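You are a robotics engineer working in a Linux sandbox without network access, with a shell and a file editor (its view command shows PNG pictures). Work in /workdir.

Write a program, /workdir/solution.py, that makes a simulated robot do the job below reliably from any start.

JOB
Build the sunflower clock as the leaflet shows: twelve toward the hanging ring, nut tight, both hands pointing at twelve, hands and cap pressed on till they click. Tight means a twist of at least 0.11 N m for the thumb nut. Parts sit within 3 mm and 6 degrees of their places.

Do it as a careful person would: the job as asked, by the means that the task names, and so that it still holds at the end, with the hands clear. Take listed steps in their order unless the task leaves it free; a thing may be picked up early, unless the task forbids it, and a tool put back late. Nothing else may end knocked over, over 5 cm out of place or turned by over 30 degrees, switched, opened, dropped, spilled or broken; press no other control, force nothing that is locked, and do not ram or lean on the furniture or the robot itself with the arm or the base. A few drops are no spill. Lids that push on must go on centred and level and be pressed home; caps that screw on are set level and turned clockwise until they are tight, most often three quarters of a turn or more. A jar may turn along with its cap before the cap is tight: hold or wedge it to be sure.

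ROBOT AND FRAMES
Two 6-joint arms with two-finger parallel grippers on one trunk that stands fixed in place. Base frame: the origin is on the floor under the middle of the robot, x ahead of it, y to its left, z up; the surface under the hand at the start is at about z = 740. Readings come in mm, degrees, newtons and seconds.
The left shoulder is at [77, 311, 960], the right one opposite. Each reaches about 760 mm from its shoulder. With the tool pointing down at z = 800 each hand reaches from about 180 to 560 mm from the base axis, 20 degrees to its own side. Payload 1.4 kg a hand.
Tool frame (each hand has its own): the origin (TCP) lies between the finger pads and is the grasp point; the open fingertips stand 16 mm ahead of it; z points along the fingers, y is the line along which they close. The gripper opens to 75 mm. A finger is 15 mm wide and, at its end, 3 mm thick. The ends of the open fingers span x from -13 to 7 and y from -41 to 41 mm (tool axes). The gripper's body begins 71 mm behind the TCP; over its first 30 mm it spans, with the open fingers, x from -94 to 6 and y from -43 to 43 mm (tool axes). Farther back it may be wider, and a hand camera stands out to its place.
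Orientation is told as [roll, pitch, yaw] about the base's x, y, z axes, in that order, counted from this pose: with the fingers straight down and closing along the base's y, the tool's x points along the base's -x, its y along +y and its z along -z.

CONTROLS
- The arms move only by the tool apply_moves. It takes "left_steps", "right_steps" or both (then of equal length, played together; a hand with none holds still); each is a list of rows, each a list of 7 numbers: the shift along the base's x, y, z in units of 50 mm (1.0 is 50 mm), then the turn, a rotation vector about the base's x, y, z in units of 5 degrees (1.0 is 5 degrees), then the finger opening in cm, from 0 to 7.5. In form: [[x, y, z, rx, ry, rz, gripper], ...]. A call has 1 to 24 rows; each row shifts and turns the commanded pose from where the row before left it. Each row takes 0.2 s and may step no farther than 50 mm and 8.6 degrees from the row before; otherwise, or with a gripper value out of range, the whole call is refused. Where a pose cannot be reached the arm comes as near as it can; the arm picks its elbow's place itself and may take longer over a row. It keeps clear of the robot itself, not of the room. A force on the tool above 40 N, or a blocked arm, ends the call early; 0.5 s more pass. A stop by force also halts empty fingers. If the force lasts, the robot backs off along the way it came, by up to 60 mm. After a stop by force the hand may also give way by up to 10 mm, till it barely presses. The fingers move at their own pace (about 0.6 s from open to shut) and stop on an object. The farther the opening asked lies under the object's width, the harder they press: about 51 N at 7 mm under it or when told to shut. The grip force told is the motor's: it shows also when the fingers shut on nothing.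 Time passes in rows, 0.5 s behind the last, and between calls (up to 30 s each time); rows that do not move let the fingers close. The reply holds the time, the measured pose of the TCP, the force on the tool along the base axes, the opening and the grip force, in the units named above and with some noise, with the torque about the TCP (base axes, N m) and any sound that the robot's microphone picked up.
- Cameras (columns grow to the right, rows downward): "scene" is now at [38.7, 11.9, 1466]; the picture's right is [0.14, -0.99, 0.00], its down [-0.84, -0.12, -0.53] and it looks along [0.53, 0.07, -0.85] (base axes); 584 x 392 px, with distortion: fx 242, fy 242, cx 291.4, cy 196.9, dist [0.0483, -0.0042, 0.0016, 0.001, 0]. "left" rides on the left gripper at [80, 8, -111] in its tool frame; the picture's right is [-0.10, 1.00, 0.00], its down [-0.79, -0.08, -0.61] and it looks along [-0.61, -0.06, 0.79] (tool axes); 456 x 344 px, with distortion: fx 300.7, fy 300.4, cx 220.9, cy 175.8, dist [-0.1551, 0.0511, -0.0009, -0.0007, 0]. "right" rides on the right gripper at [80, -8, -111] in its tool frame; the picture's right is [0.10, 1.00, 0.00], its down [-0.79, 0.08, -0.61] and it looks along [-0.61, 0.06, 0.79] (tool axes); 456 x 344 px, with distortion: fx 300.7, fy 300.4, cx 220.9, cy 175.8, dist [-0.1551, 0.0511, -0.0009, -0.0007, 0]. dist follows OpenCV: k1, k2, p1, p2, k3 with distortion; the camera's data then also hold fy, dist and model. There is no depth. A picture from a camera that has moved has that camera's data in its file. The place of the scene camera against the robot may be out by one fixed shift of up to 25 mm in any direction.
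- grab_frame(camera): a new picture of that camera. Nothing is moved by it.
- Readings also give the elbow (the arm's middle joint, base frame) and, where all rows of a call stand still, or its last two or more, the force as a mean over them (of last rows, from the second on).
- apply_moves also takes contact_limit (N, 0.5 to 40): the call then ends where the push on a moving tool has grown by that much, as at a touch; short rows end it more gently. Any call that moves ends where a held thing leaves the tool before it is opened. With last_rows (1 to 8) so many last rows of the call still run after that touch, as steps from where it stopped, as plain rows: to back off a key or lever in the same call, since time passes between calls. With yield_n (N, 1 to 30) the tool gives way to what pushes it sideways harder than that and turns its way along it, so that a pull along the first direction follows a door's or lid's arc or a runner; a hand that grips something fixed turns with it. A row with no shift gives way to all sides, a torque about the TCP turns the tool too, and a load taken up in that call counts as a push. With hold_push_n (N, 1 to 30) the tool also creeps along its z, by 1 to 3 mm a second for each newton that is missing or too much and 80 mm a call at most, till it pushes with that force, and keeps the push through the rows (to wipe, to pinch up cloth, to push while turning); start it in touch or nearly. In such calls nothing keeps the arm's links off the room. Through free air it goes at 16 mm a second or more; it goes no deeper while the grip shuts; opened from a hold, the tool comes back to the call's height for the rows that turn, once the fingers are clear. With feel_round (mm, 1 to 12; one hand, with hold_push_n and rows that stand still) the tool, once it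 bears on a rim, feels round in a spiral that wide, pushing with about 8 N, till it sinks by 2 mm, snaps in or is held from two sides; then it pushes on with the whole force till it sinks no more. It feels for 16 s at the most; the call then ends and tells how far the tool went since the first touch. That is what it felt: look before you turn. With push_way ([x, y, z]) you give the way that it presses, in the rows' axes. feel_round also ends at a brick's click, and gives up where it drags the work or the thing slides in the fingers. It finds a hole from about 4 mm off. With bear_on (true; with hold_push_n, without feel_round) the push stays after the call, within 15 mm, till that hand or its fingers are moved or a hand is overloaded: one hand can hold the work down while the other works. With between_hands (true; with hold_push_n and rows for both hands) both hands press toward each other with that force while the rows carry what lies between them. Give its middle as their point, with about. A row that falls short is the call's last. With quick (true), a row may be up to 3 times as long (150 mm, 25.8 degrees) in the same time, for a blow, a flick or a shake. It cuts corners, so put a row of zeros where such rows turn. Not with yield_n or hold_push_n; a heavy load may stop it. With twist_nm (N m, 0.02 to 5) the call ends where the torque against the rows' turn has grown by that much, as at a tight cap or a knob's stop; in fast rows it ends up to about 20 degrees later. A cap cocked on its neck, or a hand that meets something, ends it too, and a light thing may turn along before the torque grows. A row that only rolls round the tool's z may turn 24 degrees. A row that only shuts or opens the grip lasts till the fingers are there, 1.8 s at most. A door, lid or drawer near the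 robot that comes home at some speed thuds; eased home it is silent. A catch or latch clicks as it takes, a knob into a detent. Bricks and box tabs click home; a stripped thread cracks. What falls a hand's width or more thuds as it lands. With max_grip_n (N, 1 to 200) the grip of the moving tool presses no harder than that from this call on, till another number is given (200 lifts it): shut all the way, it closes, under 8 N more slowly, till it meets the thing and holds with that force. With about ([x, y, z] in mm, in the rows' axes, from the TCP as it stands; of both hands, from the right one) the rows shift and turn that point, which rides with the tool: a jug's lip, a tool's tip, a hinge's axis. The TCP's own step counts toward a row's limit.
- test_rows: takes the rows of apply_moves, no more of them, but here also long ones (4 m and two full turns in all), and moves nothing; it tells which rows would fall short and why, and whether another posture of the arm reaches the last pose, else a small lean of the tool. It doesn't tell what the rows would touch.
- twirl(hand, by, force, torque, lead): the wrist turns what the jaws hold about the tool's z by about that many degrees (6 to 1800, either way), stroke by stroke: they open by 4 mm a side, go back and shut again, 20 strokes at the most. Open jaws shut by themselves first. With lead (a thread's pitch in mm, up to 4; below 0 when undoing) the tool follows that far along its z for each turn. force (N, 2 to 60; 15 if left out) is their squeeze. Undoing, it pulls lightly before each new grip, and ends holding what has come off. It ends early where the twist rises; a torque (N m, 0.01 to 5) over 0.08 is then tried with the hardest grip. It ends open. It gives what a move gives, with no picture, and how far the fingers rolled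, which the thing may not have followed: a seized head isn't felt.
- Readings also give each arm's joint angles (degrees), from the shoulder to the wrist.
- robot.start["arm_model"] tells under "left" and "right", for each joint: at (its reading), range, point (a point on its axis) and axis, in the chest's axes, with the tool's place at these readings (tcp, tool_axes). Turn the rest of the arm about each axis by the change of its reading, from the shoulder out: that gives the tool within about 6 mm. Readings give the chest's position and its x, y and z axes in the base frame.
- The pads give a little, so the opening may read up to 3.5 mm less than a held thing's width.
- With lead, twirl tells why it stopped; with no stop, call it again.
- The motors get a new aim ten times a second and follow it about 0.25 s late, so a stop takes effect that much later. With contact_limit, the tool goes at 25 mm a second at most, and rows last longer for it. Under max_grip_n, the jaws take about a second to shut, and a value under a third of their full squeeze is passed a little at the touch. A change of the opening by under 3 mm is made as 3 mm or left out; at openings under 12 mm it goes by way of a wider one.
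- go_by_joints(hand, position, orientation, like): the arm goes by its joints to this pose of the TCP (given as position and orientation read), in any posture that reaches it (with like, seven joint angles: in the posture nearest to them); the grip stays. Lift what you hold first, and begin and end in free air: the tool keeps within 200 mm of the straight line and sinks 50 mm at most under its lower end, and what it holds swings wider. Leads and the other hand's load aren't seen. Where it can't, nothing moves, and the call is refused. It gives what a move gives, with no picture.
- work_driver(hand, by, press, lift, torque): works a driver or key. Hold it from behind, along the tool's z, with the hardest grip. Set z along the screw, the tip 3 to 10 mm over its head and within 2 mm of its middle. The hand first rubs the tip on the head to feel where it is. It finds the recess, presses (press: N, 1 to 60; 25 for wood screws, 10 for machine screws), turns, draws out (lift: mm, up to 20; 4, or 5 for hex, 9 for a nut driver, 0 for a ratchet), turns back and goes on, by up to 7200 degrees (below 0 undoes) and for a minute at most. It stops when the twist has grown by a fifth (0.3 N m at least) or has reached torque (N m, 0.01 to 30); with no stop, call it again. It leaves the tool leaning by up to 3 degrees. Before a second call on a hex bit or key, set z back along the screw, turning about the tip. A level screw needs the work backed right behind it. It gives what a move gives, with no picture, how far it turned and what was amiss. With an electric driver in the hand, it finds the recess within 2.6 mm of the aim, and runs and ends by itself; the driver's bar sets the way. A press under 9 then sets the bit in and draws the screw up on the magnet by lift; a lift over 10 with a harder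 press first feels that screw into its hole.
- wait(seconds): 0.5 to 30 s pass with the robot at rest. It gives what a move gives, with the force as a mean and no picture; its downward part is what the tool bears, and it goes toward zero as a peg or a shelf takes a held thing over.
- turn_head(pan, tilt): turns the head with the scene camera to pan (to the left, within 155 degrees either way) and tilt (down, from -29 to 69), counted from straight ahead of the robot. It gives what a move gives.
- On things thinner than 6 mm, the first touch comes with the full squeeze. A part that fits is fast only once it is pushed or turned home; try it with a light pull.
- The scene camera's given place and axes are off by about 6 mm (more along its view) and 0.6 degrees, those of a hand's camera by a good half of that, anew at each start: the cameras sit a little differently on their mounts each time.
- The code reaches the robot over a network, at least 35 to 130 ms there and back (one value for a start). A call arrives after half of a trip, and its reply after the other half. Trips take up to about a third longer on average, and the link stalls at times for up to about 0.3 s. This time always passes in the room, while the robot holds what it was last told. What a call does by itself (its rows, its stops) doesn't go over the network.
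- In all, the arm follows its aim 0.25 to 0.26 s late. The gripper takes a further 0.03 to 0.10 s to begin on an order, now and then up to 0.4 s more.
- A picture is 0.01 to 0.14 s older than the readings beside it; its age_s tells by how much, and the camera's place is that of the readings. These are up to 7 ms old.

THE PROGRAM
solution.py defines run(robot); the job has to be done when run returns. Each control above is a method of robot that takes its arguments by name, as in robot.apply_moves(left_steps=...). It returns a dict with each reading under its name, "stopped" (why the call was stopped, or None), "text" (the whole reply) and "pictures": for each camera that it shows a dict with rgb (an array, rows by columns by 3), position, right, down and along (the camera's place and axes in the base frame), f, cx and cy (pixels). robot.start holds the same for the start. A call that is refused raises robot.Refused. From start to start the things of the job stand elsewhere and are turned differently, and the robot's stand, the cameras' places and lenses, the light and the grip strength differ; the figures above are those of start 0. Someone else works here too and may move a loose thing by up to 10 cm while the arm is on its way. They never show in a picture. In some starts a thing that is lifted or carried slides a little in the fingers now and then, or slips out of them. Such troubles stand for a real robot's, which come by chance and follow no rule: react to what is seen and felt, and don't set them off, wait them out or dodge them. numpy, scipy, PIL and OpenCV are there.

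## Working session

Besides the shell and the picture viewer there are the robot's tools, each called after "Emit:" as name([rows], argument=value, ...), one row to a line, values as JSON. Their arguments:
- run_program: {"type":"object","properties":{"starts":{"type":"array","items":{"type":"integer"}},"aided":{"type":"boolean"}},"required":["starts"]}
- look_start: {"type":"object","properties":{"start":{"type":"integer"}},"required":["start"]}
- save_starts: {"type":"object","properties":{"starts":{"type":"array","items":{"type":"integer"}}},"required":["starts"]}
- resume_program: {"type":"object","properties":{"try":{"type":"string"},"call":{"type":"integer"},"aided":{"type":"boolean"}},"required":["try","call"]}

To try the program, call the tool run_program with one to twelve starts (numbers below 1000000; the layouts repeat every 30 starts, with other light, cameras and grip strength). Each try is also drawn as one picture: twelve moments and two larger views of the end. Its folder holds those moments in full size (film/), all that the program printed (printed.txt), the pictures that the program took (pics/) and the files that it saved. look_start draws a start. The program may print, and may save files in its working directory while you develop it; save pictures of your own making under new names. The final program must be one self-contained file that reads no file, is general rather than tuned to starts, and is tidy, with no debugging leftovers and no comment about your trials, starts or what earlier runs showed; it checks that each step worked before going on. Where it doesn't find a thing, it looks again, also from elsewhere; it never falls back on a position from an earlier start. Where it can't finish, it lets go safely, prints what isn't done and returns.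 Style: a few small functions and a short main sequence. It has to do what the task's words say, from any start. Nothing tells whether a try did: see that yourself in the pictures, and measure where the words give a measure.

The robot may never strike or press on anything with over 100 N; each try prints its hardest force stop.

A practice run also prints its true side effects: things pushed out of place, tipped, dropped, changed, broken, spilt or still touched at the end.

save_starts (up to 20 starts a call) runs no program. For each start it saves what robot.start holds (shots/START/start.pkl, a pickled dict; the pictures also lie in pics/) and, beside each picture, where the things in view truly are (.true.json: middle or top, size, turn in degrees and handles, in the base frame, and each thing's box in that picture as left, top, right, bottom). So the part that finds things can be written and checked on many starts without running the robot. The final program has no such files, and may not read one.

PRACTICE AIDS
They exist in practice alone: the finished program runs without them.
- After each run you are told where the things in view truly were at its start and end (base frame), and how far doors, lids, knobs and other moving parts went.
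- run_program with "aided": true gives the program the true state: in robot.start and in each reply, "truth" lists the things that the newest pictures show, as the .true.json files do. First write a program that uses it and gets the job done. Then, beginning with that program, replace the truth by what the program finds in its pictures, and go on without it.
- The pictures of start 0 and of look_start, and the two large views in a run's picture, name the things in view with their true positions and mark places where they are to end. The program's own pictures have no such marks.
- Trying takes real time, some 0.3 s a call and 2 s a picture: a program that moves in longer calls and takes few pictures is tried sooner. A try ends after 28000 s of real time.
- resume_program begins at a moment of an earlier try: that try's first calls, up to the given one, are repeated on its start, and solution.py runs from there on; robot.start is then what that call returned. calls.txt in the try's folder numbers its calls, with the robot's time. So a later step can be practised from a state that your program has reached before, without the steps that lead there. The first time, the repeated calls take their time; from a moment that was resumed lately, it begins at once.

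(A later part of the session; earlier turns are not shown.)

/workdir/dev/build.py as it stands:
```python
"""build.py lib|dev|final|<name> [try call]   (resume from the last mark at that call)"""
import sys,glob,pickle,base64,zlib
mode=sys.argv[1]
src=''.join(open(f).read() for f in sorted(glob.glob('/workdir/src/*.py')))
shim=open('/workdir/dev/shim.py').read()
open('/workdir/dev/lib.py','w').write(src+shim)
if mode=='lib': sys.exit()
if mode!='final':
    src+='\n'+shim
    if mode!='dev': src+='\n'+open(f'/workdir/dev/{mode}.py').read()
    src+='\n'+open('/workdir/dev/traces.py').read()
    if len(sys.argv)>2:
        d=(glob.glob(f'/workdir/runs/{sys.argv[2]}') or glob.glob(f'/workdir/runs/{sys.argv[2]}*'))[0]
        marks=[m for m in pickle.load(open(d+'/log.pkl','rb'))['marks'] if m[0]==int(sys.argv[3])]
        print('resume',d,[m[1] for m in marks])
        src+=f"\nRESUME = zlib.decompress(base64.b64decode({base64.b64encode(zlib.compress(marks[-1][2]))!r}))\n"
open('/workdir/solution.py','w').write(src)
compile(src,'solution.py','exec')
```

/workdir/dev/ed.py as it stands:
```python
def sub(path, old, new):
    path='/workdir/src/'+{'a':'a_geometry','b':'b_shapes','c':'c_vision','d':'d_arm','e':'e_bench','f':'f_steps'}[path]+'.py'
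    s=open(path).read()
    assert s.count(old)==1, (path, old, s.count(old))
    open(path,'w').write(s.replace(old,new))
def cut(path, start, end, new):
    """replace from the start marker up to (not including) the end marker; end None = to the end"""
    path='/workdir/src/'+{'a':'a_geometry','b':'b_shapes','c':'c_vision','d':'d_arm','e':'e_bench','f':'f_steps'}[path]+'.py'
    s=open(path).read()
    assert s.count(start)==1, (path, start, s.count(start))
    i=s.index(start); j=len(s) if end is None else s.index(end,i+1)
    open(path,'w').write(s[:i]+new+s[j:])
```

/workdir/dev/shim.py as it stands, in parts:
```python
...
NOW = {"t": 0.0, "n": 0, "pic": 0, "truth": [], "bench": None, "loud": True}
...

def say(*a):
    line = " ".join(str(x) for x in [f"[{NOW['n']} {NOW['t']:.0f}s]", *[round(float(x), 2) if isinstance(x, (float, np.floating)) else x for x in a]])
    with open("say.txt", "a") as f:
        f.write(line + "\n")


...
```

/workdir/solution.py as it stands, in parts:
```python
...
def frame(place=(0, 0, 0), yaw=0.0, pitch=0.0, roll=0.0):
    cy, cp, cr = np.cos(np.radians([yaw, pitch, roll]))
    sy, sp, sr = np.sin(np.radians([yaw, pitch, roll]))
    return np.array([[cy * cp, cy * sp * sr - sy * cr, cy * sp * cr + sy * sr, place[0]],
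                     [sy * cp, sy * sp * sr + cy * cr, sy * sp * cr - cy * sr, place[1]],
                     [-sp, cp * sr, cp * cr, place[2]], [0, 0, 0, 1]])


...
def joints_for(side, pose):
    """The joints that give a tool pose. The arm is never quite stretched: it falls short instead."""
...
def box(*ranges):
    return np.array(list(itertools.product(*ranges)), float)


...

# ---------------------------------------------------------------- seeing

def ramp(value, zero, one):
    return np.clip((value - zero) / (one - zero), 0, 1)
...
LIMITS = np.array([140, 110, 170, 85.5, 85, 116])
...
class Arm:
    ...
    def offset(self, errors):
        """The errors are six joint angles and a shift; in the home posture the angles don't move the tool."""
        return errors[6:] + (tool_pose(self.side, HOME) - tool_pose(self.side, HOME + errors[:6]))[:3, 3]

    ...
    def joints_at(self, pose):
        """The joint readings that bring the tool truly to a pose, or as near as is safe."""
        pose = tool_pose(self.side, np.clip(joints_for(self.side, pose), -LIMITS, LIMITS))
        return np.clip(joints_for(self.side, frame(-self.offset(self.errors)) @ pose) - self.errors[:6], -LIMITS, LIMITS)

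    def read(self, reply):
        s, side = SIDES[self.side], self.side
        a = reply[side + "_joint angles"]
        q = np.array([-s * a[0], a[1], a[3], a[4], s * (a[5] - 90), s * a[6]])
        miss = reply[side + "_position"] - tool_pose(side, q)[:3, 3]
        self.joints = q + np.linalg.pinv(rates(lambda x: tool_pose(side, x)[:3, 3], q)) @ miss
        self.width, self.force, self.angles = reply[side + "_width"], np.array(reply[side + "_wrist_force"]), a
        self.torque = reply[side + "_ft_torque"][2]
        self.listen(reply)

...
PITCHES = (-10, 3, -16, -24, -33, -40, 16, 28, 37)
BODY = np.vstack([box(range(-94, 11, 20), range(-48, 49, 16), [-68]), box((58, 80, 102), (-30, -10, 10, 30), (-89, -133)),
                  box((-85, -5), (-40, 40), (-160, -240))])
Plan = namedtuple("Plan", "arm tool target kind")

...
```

```bash
cd /workdir/dev; python3 - <<'EOF'
from ed import *
sub('d','''        self.width, self.force, self.angles = reply[side + "_width"], np.array(reply[side + "_wrist_force"]), a
        self.torque = reply[side + "_ft_torque"][2]
''','''        self.angles, self.width, self.torque = a, reply[side + "_width"], reply[side + "_ft_torque"][2]
''')
sub('d','''        return np.clip(joints_for(self.side, frame(-self.offset(self.errors)) @ pose) - self.errors[:6], -LIMITS, LIMITS)
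''','''        q = joints_for(self.side, frame(-self.offset(self.errors)) @ pose)
        return np.clip(q - self.errors[:6], -LIMITS, LIMITS)
''')
sub('e','''BODY = np.vstack([box(range(-94, 11, 20), range(-48, 49, 16), [-68]), box((58, 80, 102), (-30, -10, 10, 30), (-89, -133)),
                  box((-85, -5), (-40, 40), (-160, -240))])
''','''BODY = np.vstack([box(range(-94, 11, 20), range(-48, 49, 16), [-68]), box((-85, -5), (-40, 40), (-160, -240)),
                  box((58, 80, 102), (-30, -10, 10, 30), (-89, -133))])  # points on the palm, the wrist and the camera
''')
sub('c','''
# ---------------------------------------------------------------- seeing''','''

# ---------------------------------------------------------------- seeing''')
s=open('shim.py').read()
if 'Arm.force = ' not in s:
    s=s.replace('def say(*a):','Arm.force = property(lambda arm: np.array(NOW["reply"].get(arm.side + "_wrist_force", [0, 0, 0])))\n\n\ndef say(*a):')
    open('shim.py','w').write(s)
EOF
python3 build.py final; awk 'length>120{print FILENAME": "FNR": "length}' ../src/*.py; grep -n -B3 -A2 "^# -----" ../solution.py | cut -c1-90 | head -70; cat mock.py | head -60
```

```text
24-    """A step did not work out as it should."""
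25-
26-
27:# ---------------------------------------------------------------- poses and joints
28-
29-def frame(place=(0, 0, 0), yaw=0.0, pitch=0.0, roll=0.0):
--
136-
137-
138-
139:# ---------------------------------------------------------------- shapes of the parts
140-
141-class Shape:
--
253-CAP_ON_TOP = CAP._replace(upright=False)
254-
255-
256:# ---------------------------------------------------------------- seeing
257-
258-def ramp(value, zero, one):
--
529-    return face @ frame(yaw=match.argmax() / 2), match.max() / (norm(light) * norm(dra
530-
531-
532:# ---------------------------------------------------------------- moving
533-
534-CRUISE = 885.0  # height of the tool between places
--
731-            self.mount = inv(seen) @ view.pose
732-
733-
734:# ---------------------------------------------------------------- knowing where thing
735-
736-LOOSE = FACE, PETAL, HOUR, MINUTE, CAP, NUT
--
994-        thing.pose, thing.part = seen.pose, seen.part
995-
996-
997:# ---------------------------------------------------------------- choosing grips
998-
999-ROOM = 7  # between an open finger and the part
--
1166-    return best or bench.give_up(thing, "is out of reach")
1167-
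1168-
1169:# ---------------------------------------------------------------- handling
1170-
1171-HOVER, TRIES, TIGHT = 60, 8, 0.14
--
1388-    raise Missed(f"gave up after {TRIES} tries")
1389-
1390-
1391:# ---------------------------------------------------------------- the steps
1392-
1393-def free_slot(bench, petal, clock):
import sys;sys.path.insert(0,'/workdir/dev')
from ts import *
PARTS={'wooden petal':PETAL,'seed face':FACE,'thumb nut':NUT,'end cap':CAP,'hour hand':HOUR,'minute hand':MINUTE}
def bench_of(s):
    class R: start=pickle.load(open(f'/workdir/shots/{s}/start.pkl','rb'))
    b=Bench(R);T=truth(s);seen=[]
    c=[t for t in T if t['name']=='clock back'][0];b.clock.pose=frame((*c['centre'][:2],STAR),c['yaw']+90)@frame((-12,0,0))
    tr=[t for t in T if 'board' in t['name']];b.tray=frame((*tr[0]['centre'][:2],BOARD)) if tr else level(b.clock.pose,BOARD)
    for t in T:
        if t['name'] in PARTS:
            p=PARTS[t['name']];yaw=t['yaw']+(90 if p in(FACE,HOUR,MINUTE) else 0);h=p.shape.points[:,2].max()
            P=frame(t['centre'],yaw)@frame(({HOUR.name:-15.5,MINUTE.name:-25.5}.get(p.name,0),0,-h/2))
            if t.get('tilt',0)>3:
                r=b.relief();best=None
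                for a in range(0,360,15):
                    Q=frame(t['centre'])@frame(yaw=a)@frame(pitch=t['tilt'])@frame(yaw=yaw-a)@frame((0,0,-h/2));m=carry(Q,p.shape.marks[:,:3]);pen=(Relief([(TRAY,b.tray)]).under(m)-m[:,2]).max()
                    if best is None or pen<best[0]: best=pen,Q
                if p is PETAL: P=best[1]
            b.loose.append(Thing(p,P))
    return b
if __name__=='__main__':
  for s in map(int,sys.argv[1:] or range(30)):
    b=bench_of(s);o=[];t0=time.time()
    def do(th,goal,aside=False):
        txt=th.part.name[:3]
        for _ in range(7):
            try: p=plan(b,th,goal,aside)
            except Missed: txt+=f' FAIL{th.pose[:2,3]}';break
            if p.kind=='drag':
                from push_sim import shove
                new=shove(th.part,th.pose,carry(p.tool,TIP),carry(p.target,TIP));new[2,3]=carry(p.target,TIP)[2]
                txt+=' D';th.pose=new;continue
            txt+=f" {p.arm.side[0]}{tilt(p.tool@FLIP):.0f}"
            if p.kind=='set' and th.part is PETAL: txt+='>%.0f'%(heading(goal)%360)+('o' if (inv(th.pose)@p.tool)[0,0]<0 else 'i')
            th.pose=p.target
            if p.kind=='set' or aside and p.kind=='move': break
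        else: txt+=' FAIL'
        o.append(txt)
    W=frame(b.work_spot,heading(b.clock.pose))
    for th in list(b.loose):
        pts=carry(th.pose,th.part.shape.points)[:,:2]
        if norm(pts-W[:2,3],axis=1).min()<(150 if th.pose[0,3]>280 else 250) or min(norm(pts-w,axis=1).min() for w in np.linspace(b.clock.pose[:2,3],W[:2,3],6))<100:
            do(th,W@free_slot(b,th,W) if th.part is PETAL else raised(W,10),True);o[-1]='*'+o[-1]
    do(b.clock,W)
    for th in sorted([t for t in b.loose if t.part is PETAL],key=lambda t:norm(t.pose[:3,3]-shoulder('left')) if t.pose[1,3]>10 else 0):
        S=free_slot(b,th,b.clock.pose)
        do(th,b.clock.pose@S);b.loose.remove(th);th.pose=S;b.mounted.append(th)
    for p,z in((FACE,10),(NUT,28),(HOUR,38.7),(MINUTE,50),(CAP,59)):
        for th in [t for t in b.loose if t.part is p]:
            do(th,raised(b.clock.pose,z+(3 if p is CAP else 0)));b.loose.remove(th);th.pose=frame((0,0,z));b.mounted.append(th)
    print(s,round(time.time()-t0),'|'.join(o).replace('pet ',''),round(heading(b.clock.pose)),flush=True)
```

```bash
cd /workdir/dev; sed -i -e :a -e '/^\n*$/{$d;N;ba' -e '}' ../src/a_geometry.py; python3 build.py final; sed -n 130,140p ../solution.py; python3 - <<'EOF'
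import symtable,builtins
s=open('/workdir/solution.py').read()
t=symtable.symtable(s,'s','exec')
top={x.get_name() for x in t.get_symbols() if x.is_assigned() or x.is_imported() or x.is_namespace()}
def walk(t):
    for x in t.get_symbols():
        if x.is_global() and x.is_referenced() and x.get_name() not in top and not hasattr(builtins,x.get_name()): print('undefined',t.get_name(),x.get_name())
    for c in t.get_children(): walk(c)
walk(t)
exec(compile(s,'s','exec'),{})
print('ok')
EOF
```

```text
def rates(function, at):
    """The Jacobian of a function."""
    base = function(at)
    return np.column_stack([(function(at + 1e-3 * e) - base) * 1e3 for e in np.eye(len(at))])


# ---------------------------------------------------------------- shapes of the parts

class Shape:
ok
```

Emit:
run_program(starts=[140,141,142,143,144,145,146,147,148,149,151,154], aided=false)

```text
start 140: the program ran to its end; ended at 1444 s after 1139 calls; force stops 0; side effects: none; picture: runs/041_start140/film.png
truly, at the start (base frame, mm): clock back middle [567.0, 105.0, 794.0], turned -90.0 degrees; wooden petal middle [258.0, 327.0, 745.0], turned 115.0 degrees; wooden petal middle [510.0, 329.0, 754.0], turned 90.0 degrees; wooden petal middle [585.0, 329.0, 754.0], turned 90.0 degrees; wooden petal middle [735.0, 467.0, 751.0], turned 98.0 degrees; wooden petal middle [277.0, -75.0, 745.0], turned 80.0 degrees; wooden petal middle [494.0, -98.0, 754.0], turned 29.0 degrees; wooden petal middle [575.0, 526.0, 754.0], turned 119.0 degrees; wooden petal middle [660.0, 454.0, 754.0], turned 90.0 degrees; seed face middle [630.0, -135.0, 758.0], turned -90.0 degrees; thumb nut middle [480.0, 468.0, 753.0], turned 68.0 degrees; hour hand middle [461.0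, -230.0, 753.0], turned -90.0 degrees; minute hand middle [581.0, -255.0, 753.0], turned -90.0 degrees; end cap middle [439.0, 344.0, 755.0], turned 119.0 degrees; coffee bean beaker middle [340.0, -650.0, 920.0], turned 90.0 degrees; sponge middle [485.0, -555.0, 896.0]
truly, at the end (base frame, mm): clock back middle [461.0, 49.0, 794.0], turned -88.0 degrees; wooden petal middle [528.0, 19.0, 778.0], turned -21.0 degrees; wooden petal middle [527.0, 84.0, 778.0], turned 24.0 degrees; wooden petal middle [479.0, 128.0, 778.0], turned 69.0 degrees; wooden petal middle [372.0, 13.0, 778.0], turned -155.0 degrees; wooden petal middle [484.0, -28.0, 778.0], turned -65.0 degrees; wooden petal middle [418.0, -32.0, 778.0], turned -111.0 degrees; wooden petal middle [414.0, 126.0, 778.0], turned 114.0 degrees; wooden petal middle [370.0, 79.0, 778.0], turned 160.0 degrees; seed face middle [448.0, 48.0, 792.0], turned -89.0 degrees; thumb nut middle [449.0, 49.0, 805.0], turned -10.0 degrees; hour hand middle [464.0, 49.0, 817.0], turned -88.0 degrees; minute hand middle [474.0, 50.0, 828.0], turned -88.0 degrees; end cap middle [449.0, 49.0, 839.0], turned 78.0 degrees; coffee bean beaker middle [340.0, -650.0, 920.0], turned 90.0 degrees; sponge middle [485.0, -555.0, 896.0]
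The clock is built.

start 141: the program ran to its end; ended at 1592 s after 1221 calls; force stops 0; side effects: none; picture: runs/041_start141/film.png
truly, at the start (base frame, mm): clock back middle [567.0, 105.0, 794.0], turned -90.0 degrees; wooden petal middle [290.0, 309.0, 745.0], turned -19.0 degrees; wooden petal middle [495.0, 304.0, 754.0], turned -147.0 degrees; wooden petal middle [585.0, 329.0, 754.0], turned 90.0 degrees; wooden petal middle [660.0, 329.0, 754.0], turned 90.0 degrees; wooden petal middle [360.0, -86.0, 751.0], turned -142.0 degrees; wooden petal middle [474.0, -310.0, 754.0], turned 1.0 degrees; wooden petal middle [560.0, 501.0, 754.0], turned 1.0 degrees; wooden petal middle [674.0, 521.0, 754.0], turned 114.0 degrees; seed face middle [630.0, -116.0, 758.0], turned 0.0 degrees; thumb nut middle [517.0, 435.0, 753.0], turned 106.0 degrees; hour hand middle [461.0, -230.0, 753.0], turned -90.0 degrees; end cap middle [444.0, 550.0, 746.0], turned -27.0 degrees; sunflower clock parts board middle [555.0, 105.0, 744.0], turned -90.0 degrees
truly, at the end (base frame, mm): clock back middle [458.0, 47.0, 794.0], turned -87.0 degrees; wooden petal middle [526.0, 19.0, 778.0], turned -19.0 degrees; wooden petal middle [522.0, 83.0, 778.0], turned 26.0 degrees; wooden petal middle [474.0, 127.0, 778.0], turned 70.0 degrees; wooden petal middle [367.0, 75.0, 778.0], turned 161.0 degrees; wooden petal middle [481.0, -30.0, 778.0], turned -67.0 degrees; wooden petal middle [417.0, -33.0, 778.0], turned -110.0 degrees; wooden petal middle [410.0, 124.0, 778.0], turned 115.0 degrees; wooden petal middle [369.0, 10.0, 778.0], turned -154.0 degrees; seed face middle [446.0, 47.0, 792.0], turned -88.0 degrees; thumb nut middle [446.0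, 46.0, 805.0], turned 22.0 degrees; hour hand middle [462.0, 47.0, 817.0], turned -87.0 degrees; minute hand middle [472.0, 48.0, 828.0], turned -87.0 degrees; end cap middle [446.0, 46.0, 839.0], turned 86.0 degrees; coffee bean beaker middle [340.0, -650.0, 920.0], turned 90.0 degrees; sponge middle [485.0, -555.0, 896.0]
The clock is built.

start 142: the program ran to its end; ended at 1289 s after 1147 calls; force stops 0; side effects: none; picture: runs/041_start142/film.png
truly, at the start (base frame, mm): clock back middle [546.0, 107.0, 794.0], turned -92.0 degrees; wooden petal middle [357.0, 313.0, 752.0], turned 35.0 degrees; wooden petal middle [252.0, 367.0, 745.0], turned 107.0 degrees; wooden petal middle [571.0, 330.0, 754.0], turned 88.0 degrees; wooden petal middle [669.0, 382.0, 754.0], turned 152.0 degrees; wooden petal middle [439.0, -315.0, 753.0], turned 34.0 degrees; wooden petal middle [341.0, -19.0, 751.0], turned 174.0 degrees; wooden petal middle [550.0, 429.0, 754.0], turned -177.0 degrees; wooden petal middle [683.0, 494.0, 754.0], turned -26.0 degrees; seed face middle [602.0, -135.0, 758.0], turned -92.0 degrees; thumb nut middle [495.0, 519.0, 753.0], turned -124.0 degrees; hour hand middle [430.0, -225.0, 753.0], turned -92.0 degrees; end cap middle [447.0, 484.0, 755.0], turned 46.0 degrees; sunflower clock parts board middle [534.0, 107.0, 744.0], turned -92.0 degrees
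truly, at the end (base frame, mm): clock back middle [432.0, 42.0, 794.0], turned -88.0 degrees; wooden petal middle [498.0, 77.0, 778.0], turned 24.0 degrees; wooden petal middle [499.0, 12.0, 778.0], turned -20.0 degrees; wooden petal middle [386.0, 119.0, 778.0], turned 114.0 degrees; wooden petal middle [340.0, 72.0, 778.0], turned 160.0 degrees; wooden petal middle [390.0, -38.0, 778.0], turned -111.0 degrees; wooden petal middle [455.0, -35.0, 778.0], turned -66.0 degrees; wooden petal middle [451.0, 121.0, 778.0], turned 69.0 degrees; wooden petal middle [343.0, 7.0, 778.0], turned -156.0 degrees; seed face middle [420.0, 42.0, 792.0], turned -88.0 degrees; thumb nut middle [420.0, 42.0, 805.0], turned 138.0 degrees; hour hand middle [436.0, 42.0, 817.0], turned -89.0 degrees; minute hand middle [446.0, 43.0, 828.0], turned -89.0 degrees; end cap middle [420.0, 42.0, 839.0], turned -25.0 degrees; coffee bean beaker middle [340.0, -650.0, 920.0], turned 90.0 degrees; sponge middle [485.0, -555.0, 896.0]
The clock is built.

start 143: the program ran to its end; ended at 1366 s after 1115 calls; force stops 0; side effects: none; picture: runs/041_start143/film.png
truly, at the start (base frame, mm): clock back middle [533.0, 101.0, 794.0], turned -179.0 degrees; wooden petal middle [418.0, 407.0, 754.0], turned 22.0 degrees; wooden petal middle [299.0, 296.0, 745.0], turned -63.0 degrees; wooden petal middle [585.0, 329.0, 754.0], turned 90.0 degrees; wooden petal middle [698.0, 374.0, 754.0], turned -10.0 degrees; wooden petal middle [423.0, -85.0, 754.0], turned -1.0 degrees; wooden petal middle [510.0, -119.0, 754.0], turned -90.0 degrees; wooden petal middle [585.0, 454.0, 754.0], turned 90.0 degrees; wooden petal middle [710.0, 516.0, 754.0], turned 89.0 degrees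; seed face middle [630.0, -135.0, 758.0], turned -90.0 degrees; thumb nut middle [487.0, 520.0, 753.0], turned 148.0 degrees; hour hand middle [461.0, -230.0, 753.0], turned -90.0 degrees; minute hand middle [581.0, -255.0, 753.0], turned -90.0 degrees; end cap middle [446.0, 467.0, 755.0], turned -78.0 degrees; coffee bean beaker middle [340.0, -650.0, 920.0], turned 90.0 degrees; sponge middle [485.0, -555.0, 896.0]
truly, at the end (base frame, mm): clock back middle [447.0, 38.0, 794.0], turned -177.0 degrees; wooden petal middle [522.0, 87.0, 778.0], turned 26.0 degrees; wooden petal middle [525.0, 22.0, 778.0], turned -20.0 degrees; wooden petal middle [475.0, 130.0, 778.0], turned 70.0 degrees; wooden petal middle [367.0, 79.0, 778.0], turned 160.0 degrees; wooden petal middle [483.0, -27.0, 778.0], turned -65.0 degrees; wooden petal middle [417.0, -31.0, 778.0], turned -110.0 degrees; wooden petal middle [410.0, 128.0, 778.0], turned 115.0 degrees; wooden petal middle [370.0, 13.0, 778.0], turned -154.0 degrees; seed face middle [446.0, 50.0, 792.0], turned -178.0 degrees; thumb nut middle [446.0, 50.0, 805.0], turned 66.0 degrees; hour hand middle [447.0, 34.0, 817.0], turned -177.0 degrees; minute hand middle [448.0, 24.0, 828.0], turned -177.0 degrees; end cap middle [446.0, 50.0, 839.0], turned -123.0 degrees; coffee bean beaker middle [340.0, -650.0, 920.0], turned 90.0 degrees; sponge middle [485.0, -555.0, 896.0]
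Missed: the right arm was stopped (stopped in row 7 (right hand): the held thing left the tool; the commanded pose is now the measured one).
The clock is built.

start 144: the program ran to its end; ended at 1365 s after 1168 calls; force stops 0; side effects: none; picture: runs/041_start144/film.png
truly, at the start (base frame, mm): clock back middle [567.0, 105.0, 794.0], turned -90.0 degrees; wooden petal middle [392.0, 480.0, 754.0], turned 40.0 degrees; wooden petal middle [427.0, 307.0, 754.0], turned 146.0 degrees; wooden petal middle [585.0, 329.0, 754.0], turned 90.0 degrees; wooden petal middle [710.0, 360.0, 754.0], turned 179.0 degrees; wooden petal middle [374.0, -93.0, 752.0], turned -13.0 degrees; wooden petal middle [402.0, -314.0, 754.0], turned 99.0 degrees; wooden petal middle [585.0, 454.0, 754.0], turned 90.0 degrees; wooden petal middle [678.0, 436.0, 754.0], turned -15.0 degrees; seed face middle [630.0, -135.0, 758.0], turned -90.0 degrees; thumb nut middle [518.0, 512.0, 753.0], turned -177.0 degrees; hour hand middle [461.0, -230.0, 753.0], turned -90.0 degrees; minute hand middle [581.0, -255.0, 753.0], turned -90.0 degrees; end cap middle [476.0, 489.0, 755.0], turned 123.0 degrees; sponge middle [485.0, -555.0, 896.0]; sunflower clock parts board middle [555.0, 105.0, 744.0], turned -90.0 degrees
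truly, at the end (base frame, mm): clock back middle [461.0, 53.0, 794.0], turned -88.0 degrees; wooden petal middle [526.0, 88.0, 778.0], turned 24.0 degrees; wooden petal middle [529.0, 22.0, 778.0], turned -21.0 degrees; wooden petal middle [480.0, 133.0, 778.0], turned 69.0 degrees; wooden petal middle [371.0, 18.0, 778.0], turned -156.0 degrees; wooden petal middle [483.0, -23.0, 778.0], turned -66.0 degrees; wooden petal middle [419.0, -26.0, 778.0], turned -111.0 degrees; wooden petal middle [414.0, 130.0, 778.0], turned 115.0 degrees; wooden petal middle [370.0, 83.0, 778.0], turned 160.0 degrees; seed face middle [448.0, 53.0, 792.0], turned -88.0 degrees; thumb nut middle [449.0, 53.0, 805.0], turned 101.0 degrees; hour hand middle [464.0, 53.0, 817.0], turned -89.0 degrees; minute hand middle [474.0, 53.0, 828.0], turned -89.0 degrees; end cap middle [449.0, 53.0, 839.0], turned 64.0 degrees; coffee bean beaker middle [340.0, -650.0, 920.0], turned 90.0 degrees; sponge middle [485.0, -555.0, 896.0]
Missed: the fingers did not get down beside the thumb nut.
The clock is built.

start 145: the program ran to its end; ended at 1286 s after 990 calls; force stops 0; side effects: none; picture: runs/041_start145/film.png
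truly, at the start (base frame, mm): clock back middle [567.0, 105.0, 794.0], turned -90.0 degrees; wooden petal middle [230.0, 171.0, 745.0], turned 102.0 degrees; wooden petal middle [458.0, 364.0, 754.0], turned 6.0 degrees; wooden petal middle [585.0, 329.0, 754.0], turned 90.0 degrees; wooden petal middle [711.0, 393.0, 754.0], turned -98.0 degrees; wooden petal middle [370.0, -136.0, 752.0], turned -147.0 degrees; wooden petal middle [432.0, -315.0, 754.0], turned 107.0 degrees; wooden petal middle [552.0, 511.0, 754.0], turned -161.0 degrees; wooden petal middle [671.0, 517.0, 754.0], turned -78.0 degrees; seed face middle [630.0, -135.0, 758.0], turned -90.0 degrees; thumb nut middle [505.0, 435.0, 753.0], turned -90.0 degrees; hour hand middle [461.0, -230.0, 753.0], turned -90.0 degrees; end cap middle [461.0, 313.0, 755.0], turned -147.0 degrees; sunflower clock parts board middle [555.0, 105.0, 744.0], turned -90.0 degrees
truly, at the end (base frame, mm): clock back middle [454.0, 44.0, 794.0], turned -87.0 degrees; wooden petal middle [523.0, 15.0, 778.0], turned -19.0 degrees; wooden petal middle [518.0, 80.0, 778.0], turned 26.0 degrees; wooden petal middle [471.0, 123.0, 778.0], turned 70.0 degrees; wooden petal middle [365.0, 7.0, 778.0], turned -155.0 degrees; wooden petal middle [478.0, -32.0, 778.0], turned -64.0 degrees; wooden petal middle [413.0, -35.0, 778.0], turned -110.0 degrees; wooden petal middle [406.0, 120.0, 778.0], turned 115.0 degrees; wooden petal middle [363.0, 72.0, 778.0], turned 160.0 degrees; seed face middle [442.0, 44.0, 792.0], turned -86.0 degrees; thumb nut middle [442.0, 43.0, 805.0], turned -171.0 degrees; hour hand middle [457.0, 44.0, 817.0], turned -87.0 degrees; minute hand middle [467.0, 45.0, 828.0], turned -87.0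 degrees; end cap middle [442.0, 43.0, 839.0], turned -173.0 degrees; coffee bean beaker middle [340.0, -650.0, 920.0], turned 90.0 degrees; sponge middle [485.0, -555.0, 896.0]
Missed: the left arm was stopped (stopped in row 4 (left hand): the held thing left the tool; the commanded pose is now the measured one).
The clock is built.

start 146: the program ran to its end; ended at 1286 s after 1103 calls; force stops 0; side effects: none; picture: runs/041_start146/film.png
truly, at the start (base frame, mm): clock back middle [547.0, 111.0, 794.0], turned -91.0 degrees; wooden petal middle [304.0, 291.0, 745.0], turned 68.0 degrees; wooden petal middle [421.0, 531.0, 754.0], turned -73.0 degrees; wooden petal middle [567.0, 335.0, 754.0], turned 89.0 degrees; wooden petal middle [642.0, 334.0, 754.0], turned 89.0 degrees; wooden petal middle [328.0, -122.0, 750.0], turned -144.0 degrees; wooden petal middle [457.0, -119.0, 754.0], turned 142.0 degrees; wooden petal middle [537.0, 514.0, 754.0], turned 12.0 degrees; wooden petal middle [701.0, 482.0, 754.0], turned -51.0 degrees; seed face middle [608.0, -129.0, 758.0], turned -91.0 degrees; thumb nut middle [483.0, 426.0, 753.0], turned 60.0 degrees; hour hand middle [437.0, -223.0, 753.0], turned -91.0 degrees; end cap middle [440.0, 410.0, 755.0], turned -28.0 degrees; sunflower clock parts board middle [535.0, 111.0, 744.0], turned -91.0 degrees
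truly, at the end (base frame, mm): clock back middle [433.0, 44.0, 794.0], turned -88.0 degrees; wooden petal middle [499.0, 15.0, 778.0], turned -20.0 degrees; wooden petal middle [497.0, 79.0, 778.0], turned 26.0 degrees; wooden petal middle [451.0, 123.0, 778.0], turned 69.0 degrees; wooden petal middle [341.0, 73.0, 778.0], turned 159.0 degrees; wooden petal middle [456.0, -33.0, 778.0], turned -66.0 degrees; wooden petal middle [390.0, -34.0, 778.0], turned -112.0 degrees; wooden petal middle [386.0, 122.0, 778.0], turned 114.0 degrees; wooden petal middle [343.0, 9.0, 778.0], turned -156.0 degrees; seed face middle [420.0, 44.0, 792.0], turned -88.0 degrees; thumb nut middle [421.0, 44.0, 805.0], turned -9.0 degrees; hour hand middle [436.0, 44.0, 817.0], turned -88.0 degrees; minute hand middle [446.0, 45.0, 828.0], turned -88.0 degrees; end cap middle [421.0, 44.0, 839.0], turned -87.0 degrees; coffee bean beaker middle [340.0, -650.0, 920.0], turned 90.0 degrees; sponge middle [485.0, -555.0, 896.0]
The clock is built.

start 147: the program ran to its end; ended at 1233 s after 1046 calls; force stops 0; side effects: none; picture: runs/041_start147/film.png
truly, at the start (base frame, mm): clock back middle [567.0, 105.0, 794.0], turned -90.0 degrees; wooden petal middle [435.0, 329.0, 754.0], turned 90.0 degrees; wooden petal middle [303.0, 271.0, 745.0], turned 51.0 degrees; wooden petal middle [585.0, 329.0, 754.0], turned 90.0 degrees; wooden petal middle [660.0, 329.0, 754.0], turned 90.0 degrees; wooden petal middle [392.0, -131.0, 754.0], turned 0.0 degrees; wooden petal middle [421.0, -311.0, 754.0], turned -176.0 degrees; wooden petal middle [585.0, 454.0, 754.0], turned 90.0 degrees; wooden petal middle [680.0, 490.0, 754.0], turned 139.0 degrees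; seed face middle [630.0, -135.0, 758.0], turned -90.0 degrees; thumb nut middle [492.0, 491.0, 753.0], turned 2.0 degrees; hour hand middle [461.0, -230.0, 753.0], turned -90.0 degrees; minute hand middle [581.0, -255.0, 753.0], turned -90.0 degrees; end cap middle [428.0, 466.0, 755.0], turned -93.0 degrees; coffee bean beaker middle [340.0, -650.0, 920.0], turned 90.0 degrees; sponge middle [485.0, -555.0, 896.0]
truly, at the end (base frame, mm): clock back middle [456.0, 45.0, 794.0], turned -89.0 degrees; wooden petal middle [522.0, 78.0, 778.0], turned 23.0 degrees; wooden petal middle [523.0, 13.0, 778.0], turned -22.0 degrees; wooden petal middle [476.0, 123.0, 778.0], turned 69.0 degrees; wooden petal middle [366.0, 75.0, 778.0], turned 159.0 degrees; wooden petal middle [413.0, -34.0, 778.0], turned -111.0 degrees; wooden petal middle [477.0, -34.0, 778.0], turned -67.0 degrees; wooden petal middle [411.0, 122.0, 778.0], turned 114.0 degrees; wooden petal middle [367.0, 11.0, 778.0], turned -156.0 degrees; seed face middle [443.0, 44.0, 792.0], turned -90.0 degrees; thumb nut middle [444.0, 44.0, 805.0], turned -72.0 degrees; hour hand middle [459.0, 45.0, 817.0], turned -89.0 degrees; minute hand middle [469.0, 45.0, 828.0], turned -89.0 degrees; end cap middle [444.0, 44.0, 839.0], turned -149.0 degrees; coffee bean beaker middle [340.0, -650.0, 920.0], turned 90.0 degrees; sponge middle [485.0, -555.0, 896.0]
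The clock is built.

start 148: the program ran to its end; ended at 1379 s after 1157 calls; force stops 0; side effects: none; picture: runs/041_start148/film.png
truly, at the start (base frame, mm): clock back middle [541.0, 108.0, 794.0], turned -91.0 degrees; wooden petal middle [324.0, 349.0, 745.0], turned -59.0 degrees; wooden petal middle [473.0, 326.0, 754.0], turned 109.0 degrees; wooden petal middle [562.0, 332.0, 754.0], turned 89.0 degrees; wooden petal middle [637.0, 331.0, 754.0], turned 89.0 degrees; wooden petal middle [333.0, -23.0, 745.0], turned -98.0 degrees; wooden petal middle [480.0, -115.0, 754.0], turned -91.0 degrees; wooden petal middle [564.0, 457.0, 754.0], turned 89.0 degrees; wooden petal middle [659.0, 499.0, 754.0], turned -57.0 degrees; seed face middle [599.0, -133.0, 758.0], turned -91.0 degrees; thumb nut middle [470.0, 493.0, 753.0], turned -123.0 degrees; hour hand middle [428.0, -225.0, 753.0], turned -91.0 degrees; end cap middle [384.0, 492.0, 755.0], turned 157.0 degrees; sunflower clock parts board middle [528.0, 108.0, 744.0], turned -91.0 degrees
truly, at the end (base frame, mm): clock back middle [428.0, 46.0, 794.0], turned -88.0 degrees; wooden petal middle [495.0, 15.0, 778.0], turned -22.0 degrees; wooden petal middle [492.0, 81.0, 778.0], turned 25.0 degrees; wooden petal middle [446.0, 125.0, 778.0], turned 69.0 degrees; wooden petal middle [337.0, 75.0, 778.0], turned 159.0 degrees; wooden petal middle [450.0, -31.0, 778.0], turned -66.0 degrees; wooden petal middle [385.0, -34.0, 778.0], turned -113.0 degrees; wooden petal middle [382.0, 123.0, 778.0], turned 114.0 degrees; wooden petal middle [339.0, 10.0, 778.0], turned -156.0 degrees; seed face middle [415.0, 46.0, 792.0], turned -88.0 degrees; thumb nut middle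 [416.0, 46.0, 805.0], turned 152.0 degrees; hour hand middle [432.0, 46.0, 817.0], turned -89.0 degrees; minute hand middle [442.0, 46.0, 828.0], turned -88.0 degrees; end cap middle [416.0, 46.0, 839.0], turned 85.0 degrees; coffee bean beaker middle [340.0, -650.0, 920.0], turned 90.0 degrees; sponge middle [485.0, -555.0, 896.0]
Missed: the fingers did not get down beside the petal.
Missed: the petal is not where it was.
Missed: the petal is not where it was.
The clock is built.

start 149: the program ran to its end; ended at 1338 s after 1160 calls; force stops 0; side effects: none; picture: runs/041_start149/film.png
truly, at the start (base frame, mm): clock back middle [538.0, 82.0, 794.0], turned 1.0 degrees; wooden petal middle [236.0, 319.0, 745.0], turned 27.0 degrees; wooden petal middle [457.0, 519.0, 754.0], turned -47.0 degrees; wooden petal middle [560.0, 332.0, 754.0], turned -26.0 degrees; wooden petal middle [660.0, 329.0, 754.0], turned 90.0 degrees; wooden petal middle [278.0, -7.0, 745.0], turned -67.0 degrees; wooden petal middle [451.0, -118.0, 754.0], turned 164.0 degrees; wooden petal middle [616.0, 487.0, 754.0], turned -78.0 degrees; wooden petal middle [728.0, 498.0, 754.0], turned 158.0 degrees; seed face middle [603.0, -140.0, 758.0], turned 89.0 degrees; thumb nut middle [477.0, 410.0, 753.0], turned -11.0 degrees; hour hand middle [461.0, -230.0, 753.0], turned -90.0 degrees; minute hand middle [581.0, -255.0, 753.0], turned -90.0 degrees; end cap middle [420.0, 419.0, 755.0], turned -15.0 degrees; sponge middle [485.0, -555.0, 896.0]
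truly, at the end (base frame, mm): clock back middle [442.0, 59.0, 794.0], turned 1.0 degrees; wooden petal middle [521.0, 18.0, 778.0], turned -19.0 degrees; wooden petal middle [520.0, 81.0, 778.0], turned 24.0 degrees; wooden petal middle [474.0, 126.0, 778.0], turned 69.0 degrees; wooden petal middle [364.0, 77.0, 778.0], turned 159.0 degrees; wooden petal middle [411.0, -31.0, 778.0], turned -113.0 degrees; wooden petal middle [477.0, -30.0, 778.0], turned -65.0 degrees; wooden petal middle [409.0, 125.0, 778.0], turned 112.0 degrees; wooden petal middle [365.0, 13.0, 778.0], turned -157.0 degrees; seed face middle [442.0, 47.0, 792.0], turned 1.0 degrees; thumb nut middle [443.0, 47.0, 805.0], turned -82.0 degrees; hour hand middle [442.0, 62.0, 817.0], turned 2.0 degrees; minute hand middle [442.0, 72.0, 828.0], turned 1.0 degrees; end cap middle [443.0, 47.0, 839.0], turned -57.0 degrees; coffee bean beaker middle [340.0, -650.0, 920.0], turned 90.0 degrees; sponge middle [485.0, -555.0, 896.0]
The clock is built.

start 151: the program ran to its end; ended at 1436 s after 1141 calls; force stops 0; side effects: none; picture: runs/041_start151/film.png
truly, at the start (base frame, mm): clock back middle [567.0, 105.0, 794.0], turned -90.0 degrees; wooden petal middle [346.0, 299.0, 750.0], turned -13.0 degrees; wooden petal middle [477.0, 394.0, 754.0], turned 88.0 degrees; wooden petal middle [585.0, 329.0, 754.0], turned 90.0 degrees; wooden petal middle [660.0, 329.0, 754.0], turned 90.0 degrees; wooden petal middle [285.0, 14.0, 745.0], turned 73.0 degrees; wooden petal middle [510.0, -119.0, 754.0], turned -90.0 degrees; wooden petal middle [585.0, 454.0, 754.0], turned 90.0 degrees; wooden petal middle [679.0, 492.0, 754.0], turned 7.0 degrees; seed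 face middle [630.0, -135.0, 758.0], turned -90.0 degrees; thumb nut middle [512.0, 515.0, 753.0], turned 32.0 degrees; hour hand middle [461.0, -230.0, 753.0], turned -90.0 degrees; end cap middle [371.0, 435.0, 747.0], turned -92.0 degrees; sunflower clock parts board middle [555.0, 105.0, 744.0], turned -90.0 degrees
truly, at the end (base frame, mm): clock back middle [458.0, 52.0, 794.0], turned -88.0 degrees; wooden petal middle [528.0, 20.0, 778.0], turned -21.0 degrees; wooden petal middle [522.0, 87.0, 778.0], turned 25.0 degrees; wooden petal middle [476.0, 131.0, 778.0], turned 69.0 degrees; wooden petal middle [367.0, 81.0, 778.0], turned 160.0 degrees; wooden petal middle [480.0, -25.0, 778.0], turned -65.0 degrees; wooden petal middle [416.0, -29.0, 778.0], turned -111.0 degrees; wooden petal middle [411.0, 129.0, 778.0], turned 113.0 degrees; wooden petal middle [368.0, 16.0, 778.0], turned -155.0 degrees; seed face middle [446.0, 51.0, 792.0], turned -88.0 degrees; thumb nut middle [446.0, 51.0, 805.0], turned -51.0 degrees; hour hand middle [461.0, 52.0, 817.0], turned -89.0 degrees; minute hand middle [471.0, 52.0, 828.0], turned -88.0 degrees; end cap middle [446.0, 51.0, 839.0], turned 155.0 degrees; coffee bean beaker middle [340.0, -650.0, 920.0], turned 90.0 degrees; sponge middle [485.0, -555.0, 896.0]
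Not done: not seen in place: petal. On the clock: ['petal', 'petal', 'petal', 'petal', 'petal', 'petal', 'petal', 'petal', 'face', 'thumb nut', 'hour hand', 'minute hand', 'cap'].

start 154: the program ran to its end; ended at 1470 s after 1230 calls; force stops 0; side effects: none; picture: runs/041_start154/film.png
truly, at the start (base frame, mm): clock back middle [567.0, 105.0, 794.0], turned -90.0 degrees; wooden petal middle [453.0, 361.0, 754.0], turned -146.0 degrees; wooden petal middle [239.0, 183.0, 745.0], turned -136.0 degrees; wooden petal middle [585.0, 329.0, 754.0], turned 90.0 degrees; wooden petal middle [660.0, 329.0, 754.0], turned 90.0 degrees; wooden petal middle [360.0, -44.0, 751.0], turned -160.0 degrees; wooden petal middle [442.0, -127.0, 754.0], turned 174.0 degrees; wooden petal middle [728.0, 454.0, 753.0], turned 95.0 degrees; wooden petal middle [601.0, 463.0, 754.0], turned 56.0 degrees; seed face middle [615.0, -130.0, 758.0], turned 42.0 degrees; thumb nut middle [494.0, 469.0, 753.0], turned 114.0 degrees; hour hand middle [461.0, -230.0, 753.0], turned -90.0 degrees; end cap middle [440.0, 559.0, 747.0], turned 167.0 degrees; sunflower clock parts board middle [555.0, 105.0, 744.0], turned -90.0 degrees
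truly, at the end (base frame, mm): clock back middle [459.0, 44.0, 794.0], turned -87.0 degrees; wooden petal middle [522.0, 80.0, 778.0], turned 27.0 degrees; wooden petal middle [526.0, 16.0, 778.0], turned -19.0 degrees; wooden petal middle [476.0, 124.0, 778.0], turned 71.0 degrees; wooden petal middle [368.0, 73.0, 778.0], turned 160.0 degrees; wooden petal middle [482.0, -33.0, 778.0], turned -65.0 degrees; wooden petal middle [418.0, -36.0, 778.0], turned -110.0 degrees; wooden petal middle [370.0, 8.0, 778.0], turned -155.0 degrees; wooden petal middle [411.0, 121.0, 778.0], turned 114.0 degrees; seed face middle [447.0, 44.0, 792.0], turned -88.0 degrees; thumb nut middle [447.0, 44.0, 805.0], turned 65.0 degrees; hour hand middle [462.0, 44.0, 817.0], turned -87.0 degrees; minute hand middle [472.0, 45.0, 828.0], turned -87.0 degrees; end cap middle [447.0, 44.0, 839.0], turned 135.0 degrees; coffee bean beaker middle [340.0, -650.0, 920.0], turned 90.0 degrees; sponge middle [485.0, -555.0, 896.0]
The clock is built.
```

```bash
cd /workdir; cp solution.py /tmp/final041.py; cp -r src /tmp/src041
cat > dev/verify.py <<'EOF'
"""verify.py file: lines 'start cx cy yaw | 8 x (x y yaw) | face x y yaw | nut x y | hour x y yaw | minute x y yaw | cap x y'"""
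import sys,numpy as np
wrap=lambda a,p=360:(a+p/2)%p-p/2
for l in open(sys.argv[1]):
    if not l.strip(): continue
    g=[np.array(x.split(),float) for x in l.split('|')]
    s,cx,cy,yaw=g[0]; h=np.radians(yaw+90); u=np.exp(1j*h); ax=cx+1j*cy-12*u
    cen=np.mean([ax,g[2][0]+1j*g[2][1],g[3][0]+1j*g[3][1],g[6][0]+1j*g[6][1]])
    P=g[1].reshape(8,3); z=(P[:,0]+1j*P[:,1]-cen)/u
    k=np.round((np.degrees(np.angle(z))-22.5)/45); d=z*np.exp(-1j*np.radians(22.5+45*k))-85
    e=lambda a,r:abs(a[0]+1j*a[1]-cen-r*u)
    print(int(s),'slots',len(set(k%8)),'petal radial',d.real.round(1),'max',abs(d).max().round(1),'yaw',abs(wrap(P[:,2]-yaw-90-22.5-45*k)).max(),
      'face',e(g[2],0).round(1),wrap(g[2][2]-yaw),'hour',e(g[4],15.5).round(1),wrap(g[4][2]-yaw),'min',e(g[5],25.5).round(1),wrap(g[5][2]-yaw))
EOF
cat > /tmp/e041.txt <<'EOF'
140 461 49 -88|528 19 -21 527 84 24 479 128 69 372 13 -155 484 -28 -65 418 -32 -111 414 126 114 370 79 160|448 48 -89|449 49|464 49 -88|474 50 -88|449 49
141 458 47 -87|526 19 -19 522 83 26 474 127 70 367 75 161 481 -30 -67 417 -33 -110 410 124 115 369 10 -154|446 47 -88|446 46|462 47 -87|472 48 -87|446 46
142 432 42 -88|498 77 24 499 12 -20 386 119 114 340 72 160 390 -38 -111 455 -35 -66 451 121 69 343 7 -156|420 42 -88|420 42|436 42 -89|446 43 -89|420 42
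143 447 38 -177|522 87 26 525 22 -20 475 130 70 367 79 160 483 -27 -65 417 -31 -110 410 128 115 370 13 -154|446 50 -178|446 50|447 34 -177|448 24 -177|446 50
144 461 53 -88|526 88 24 529 22 -21 480 133 69 371 18 -156 483 -23 -66 419 -26 -111 414 130 115 370 83 160|448 53 -88|449 53|464 53 -89|474 53 -89|449 53
145 454 44 -87|523 15 -19 518 80 26 471 123 70 365 7 -155 478 -32 -64 413 -35 -110 406 120 115 363 72 160|442 44 -86|442 43|457 44 -87|467 45 -87|442 43
146 433 44 -88|499 15 -20 497 79 26 451 123 69 341 73 159 456 -33 -66 390 -34 -112 386 122 114 343 9 -156|420 44 -88|421 44|436 44 -88|446 45 -88|421 44
147 456 45 -89|522 78 23 523 13 -22 476 123 69 366 75 159 413 -34 -111 477 -34 -67 411 122 114 367 11 -156|443 44 -90|444 44|459 45 -89|469 45 -89|444 44
148 428 46 -88|495 15 -22 492 81 25 446 125 69 337 75 159 450 -31 -66 385 -34 -113 382 123 114 339 10 -156|415 46 -88|416 46|432 46 -89|442 46 -88|416 46
149 442 59 1|521 18 -19 520 81 24 474 126 69 364 77 159 411 -31 -113 477 -30 -65 409 125 112 365 13 -157|442 47 1|443 47|442 62 2|442 72 1|443 47
151 458 52 -88|528 20 -21 522 87 25 476 131 69 367 81 160 480 -25 -65 416 -29 -111 411 129 113 368 16 -155|446 51 -88|446 51|461 52 -89|471 52 -88|446 51
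154 459 44 -87|522 80 27 526 16 -19 476 124 71 368 73 160 482 -33 -65 418 -36 -110 370 8 -155 411 121 114|447 44 -88|447 44|462 44 -87|472 45 -87|447 44
EOF
python3 dev/verify.py /tmp/e041.txt; ls runs/041_start151; ls runs/041_start151/pics | wc -l; head -c 600 runs/041_start151/calls.txt
```

```text
140 slots 8 petal radial [-0.4  0.9 -0.1 -0.4 -0.6  1.3 -0.2 -0.6] max 1.4 yaw 0.5 face 1.0 -1.0 hour 0.3 0.0 min 0.5 0.0
141 slots 8 petal radial [-0.5 -0.6  0.4 -1.  -1.  -0.5  0.6  0.1] max 1.6 yaw 2.5 face 0.7 -1.0 hour 0.5 0.0 min 0.6 0.0
142 slots 8 petal radial [ 0.5 -0.5 -0.7  0.5  0.3 -0.5 -0.  -0.5] max 1.3 yaw 0.5 face 0.1 0.0 hour 0.7 -1.0 min 0.6 -1.0
143 slots 8 petal radial [-0.6 -1.3  0.1 -0.8  0.4  1.1  0.9 -0.4] max 1.4 yaw 0.5 face 0.1 -1.0 hour 0.5 0.0 min 0.8 0.0
144 slots 8 petal radial [-0.1  1.   1.   0.2 -1.7 -0.7 -0.4 -0.7] max 1.8 yaw 0.5 face 0.8 0.0 hour 0.5 -1.0 min 0.8 -1.0
145 slots 8 petal radial [ 0.8 -0.6 -0.2  0.1 -1.5 -1.5 -0.3 -1. ] max 1.9 yaw 0.5 face 0.7 1.0 hour 0.5 0.0 min 0.6 0.0
146 slots 8 petal radial [-1.6 -1.1 -0.3 -0.1 -0.4 -1.3  0.5  0.2] max 2.0 yaw 1.5 face 0.8 0.0 hour 0.5 0.0 min 0.3 0.0
147 slots 8 petal radial [ 0.2  0.2  0.1 -1.4 -1.  -0.  -0.6 -1.4] max 1.4 yaw 0.5 face 0.8 -1.0 hour 0.6 0.0 min 0.4 0.0
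148 slots 8 petal radial [ 0.  -1.1 -0.3 -1.  -0.8  0.6 -0.8 -0.3] max 1.5 yaw 2.5 face 0.8 0.0 hour 0.9 -1.0 min 1.1 0.0
149 slots 8 petal radial [-1.4 -0.4  0.  -0.9 -0.9 -0.6 -0.1 -0.3] max 2.2 yaw 2.5 face 0.6 0.0 hour 0.6 1.0 min 0.5 0.0
151 slots 8 petal radial [ 2.7 -1.   0.3 -0.5 -1.6  0.6  0.4  0.6] max 2.8 yaw 1.5 face 0.1 0.0 hour 0.6 -1.0 min 0.5 0.0
154 slots 8 petal radial [-1.7 -1.2  0.2 -0.8 -0.6 -0.1 -0.1  0.1] max 1.8 yaw 1.5 face 0.2 -1.0 hour 0.8 0.0 min 0.5 0.0
calls.txt
film
film.png
pics
printed.txt
solution.py
662
1 1.2 s turn_head
2 3.4 s apply_moves
3 4.2 s go_by_joints
4 7.4 s apply_moves
5 8.2 s go_by_joints
6 8.3 s grab_frame
7 8.9 s grab_frame
8 12.4 s apply_moves
9 13.2 s go_by_joints
10 13.4 s grab_frame
11 17.4 s apply_moves
12 18.2 s go_by_joints
13 18.4 s grab_frame
14 21.6 s apply_moves
15 22.4 s go_by_joints
16 22.5 s grab_frame
17 25.7 s apply_moves
18 26.5 s go_by_joints
19 26.6 s grab_frame
20 26.9 s grab_frame
21 30.1 s apply_moves
22 31.0 s go_by_joints
23 34.6 s apply_moves
24 35.5 s go_by_joints
25 35.5 s grab_frame
26 38.5 s apply_moves
27 39.4 s go_by_joints
28 39.5 s grab_frame
29
```

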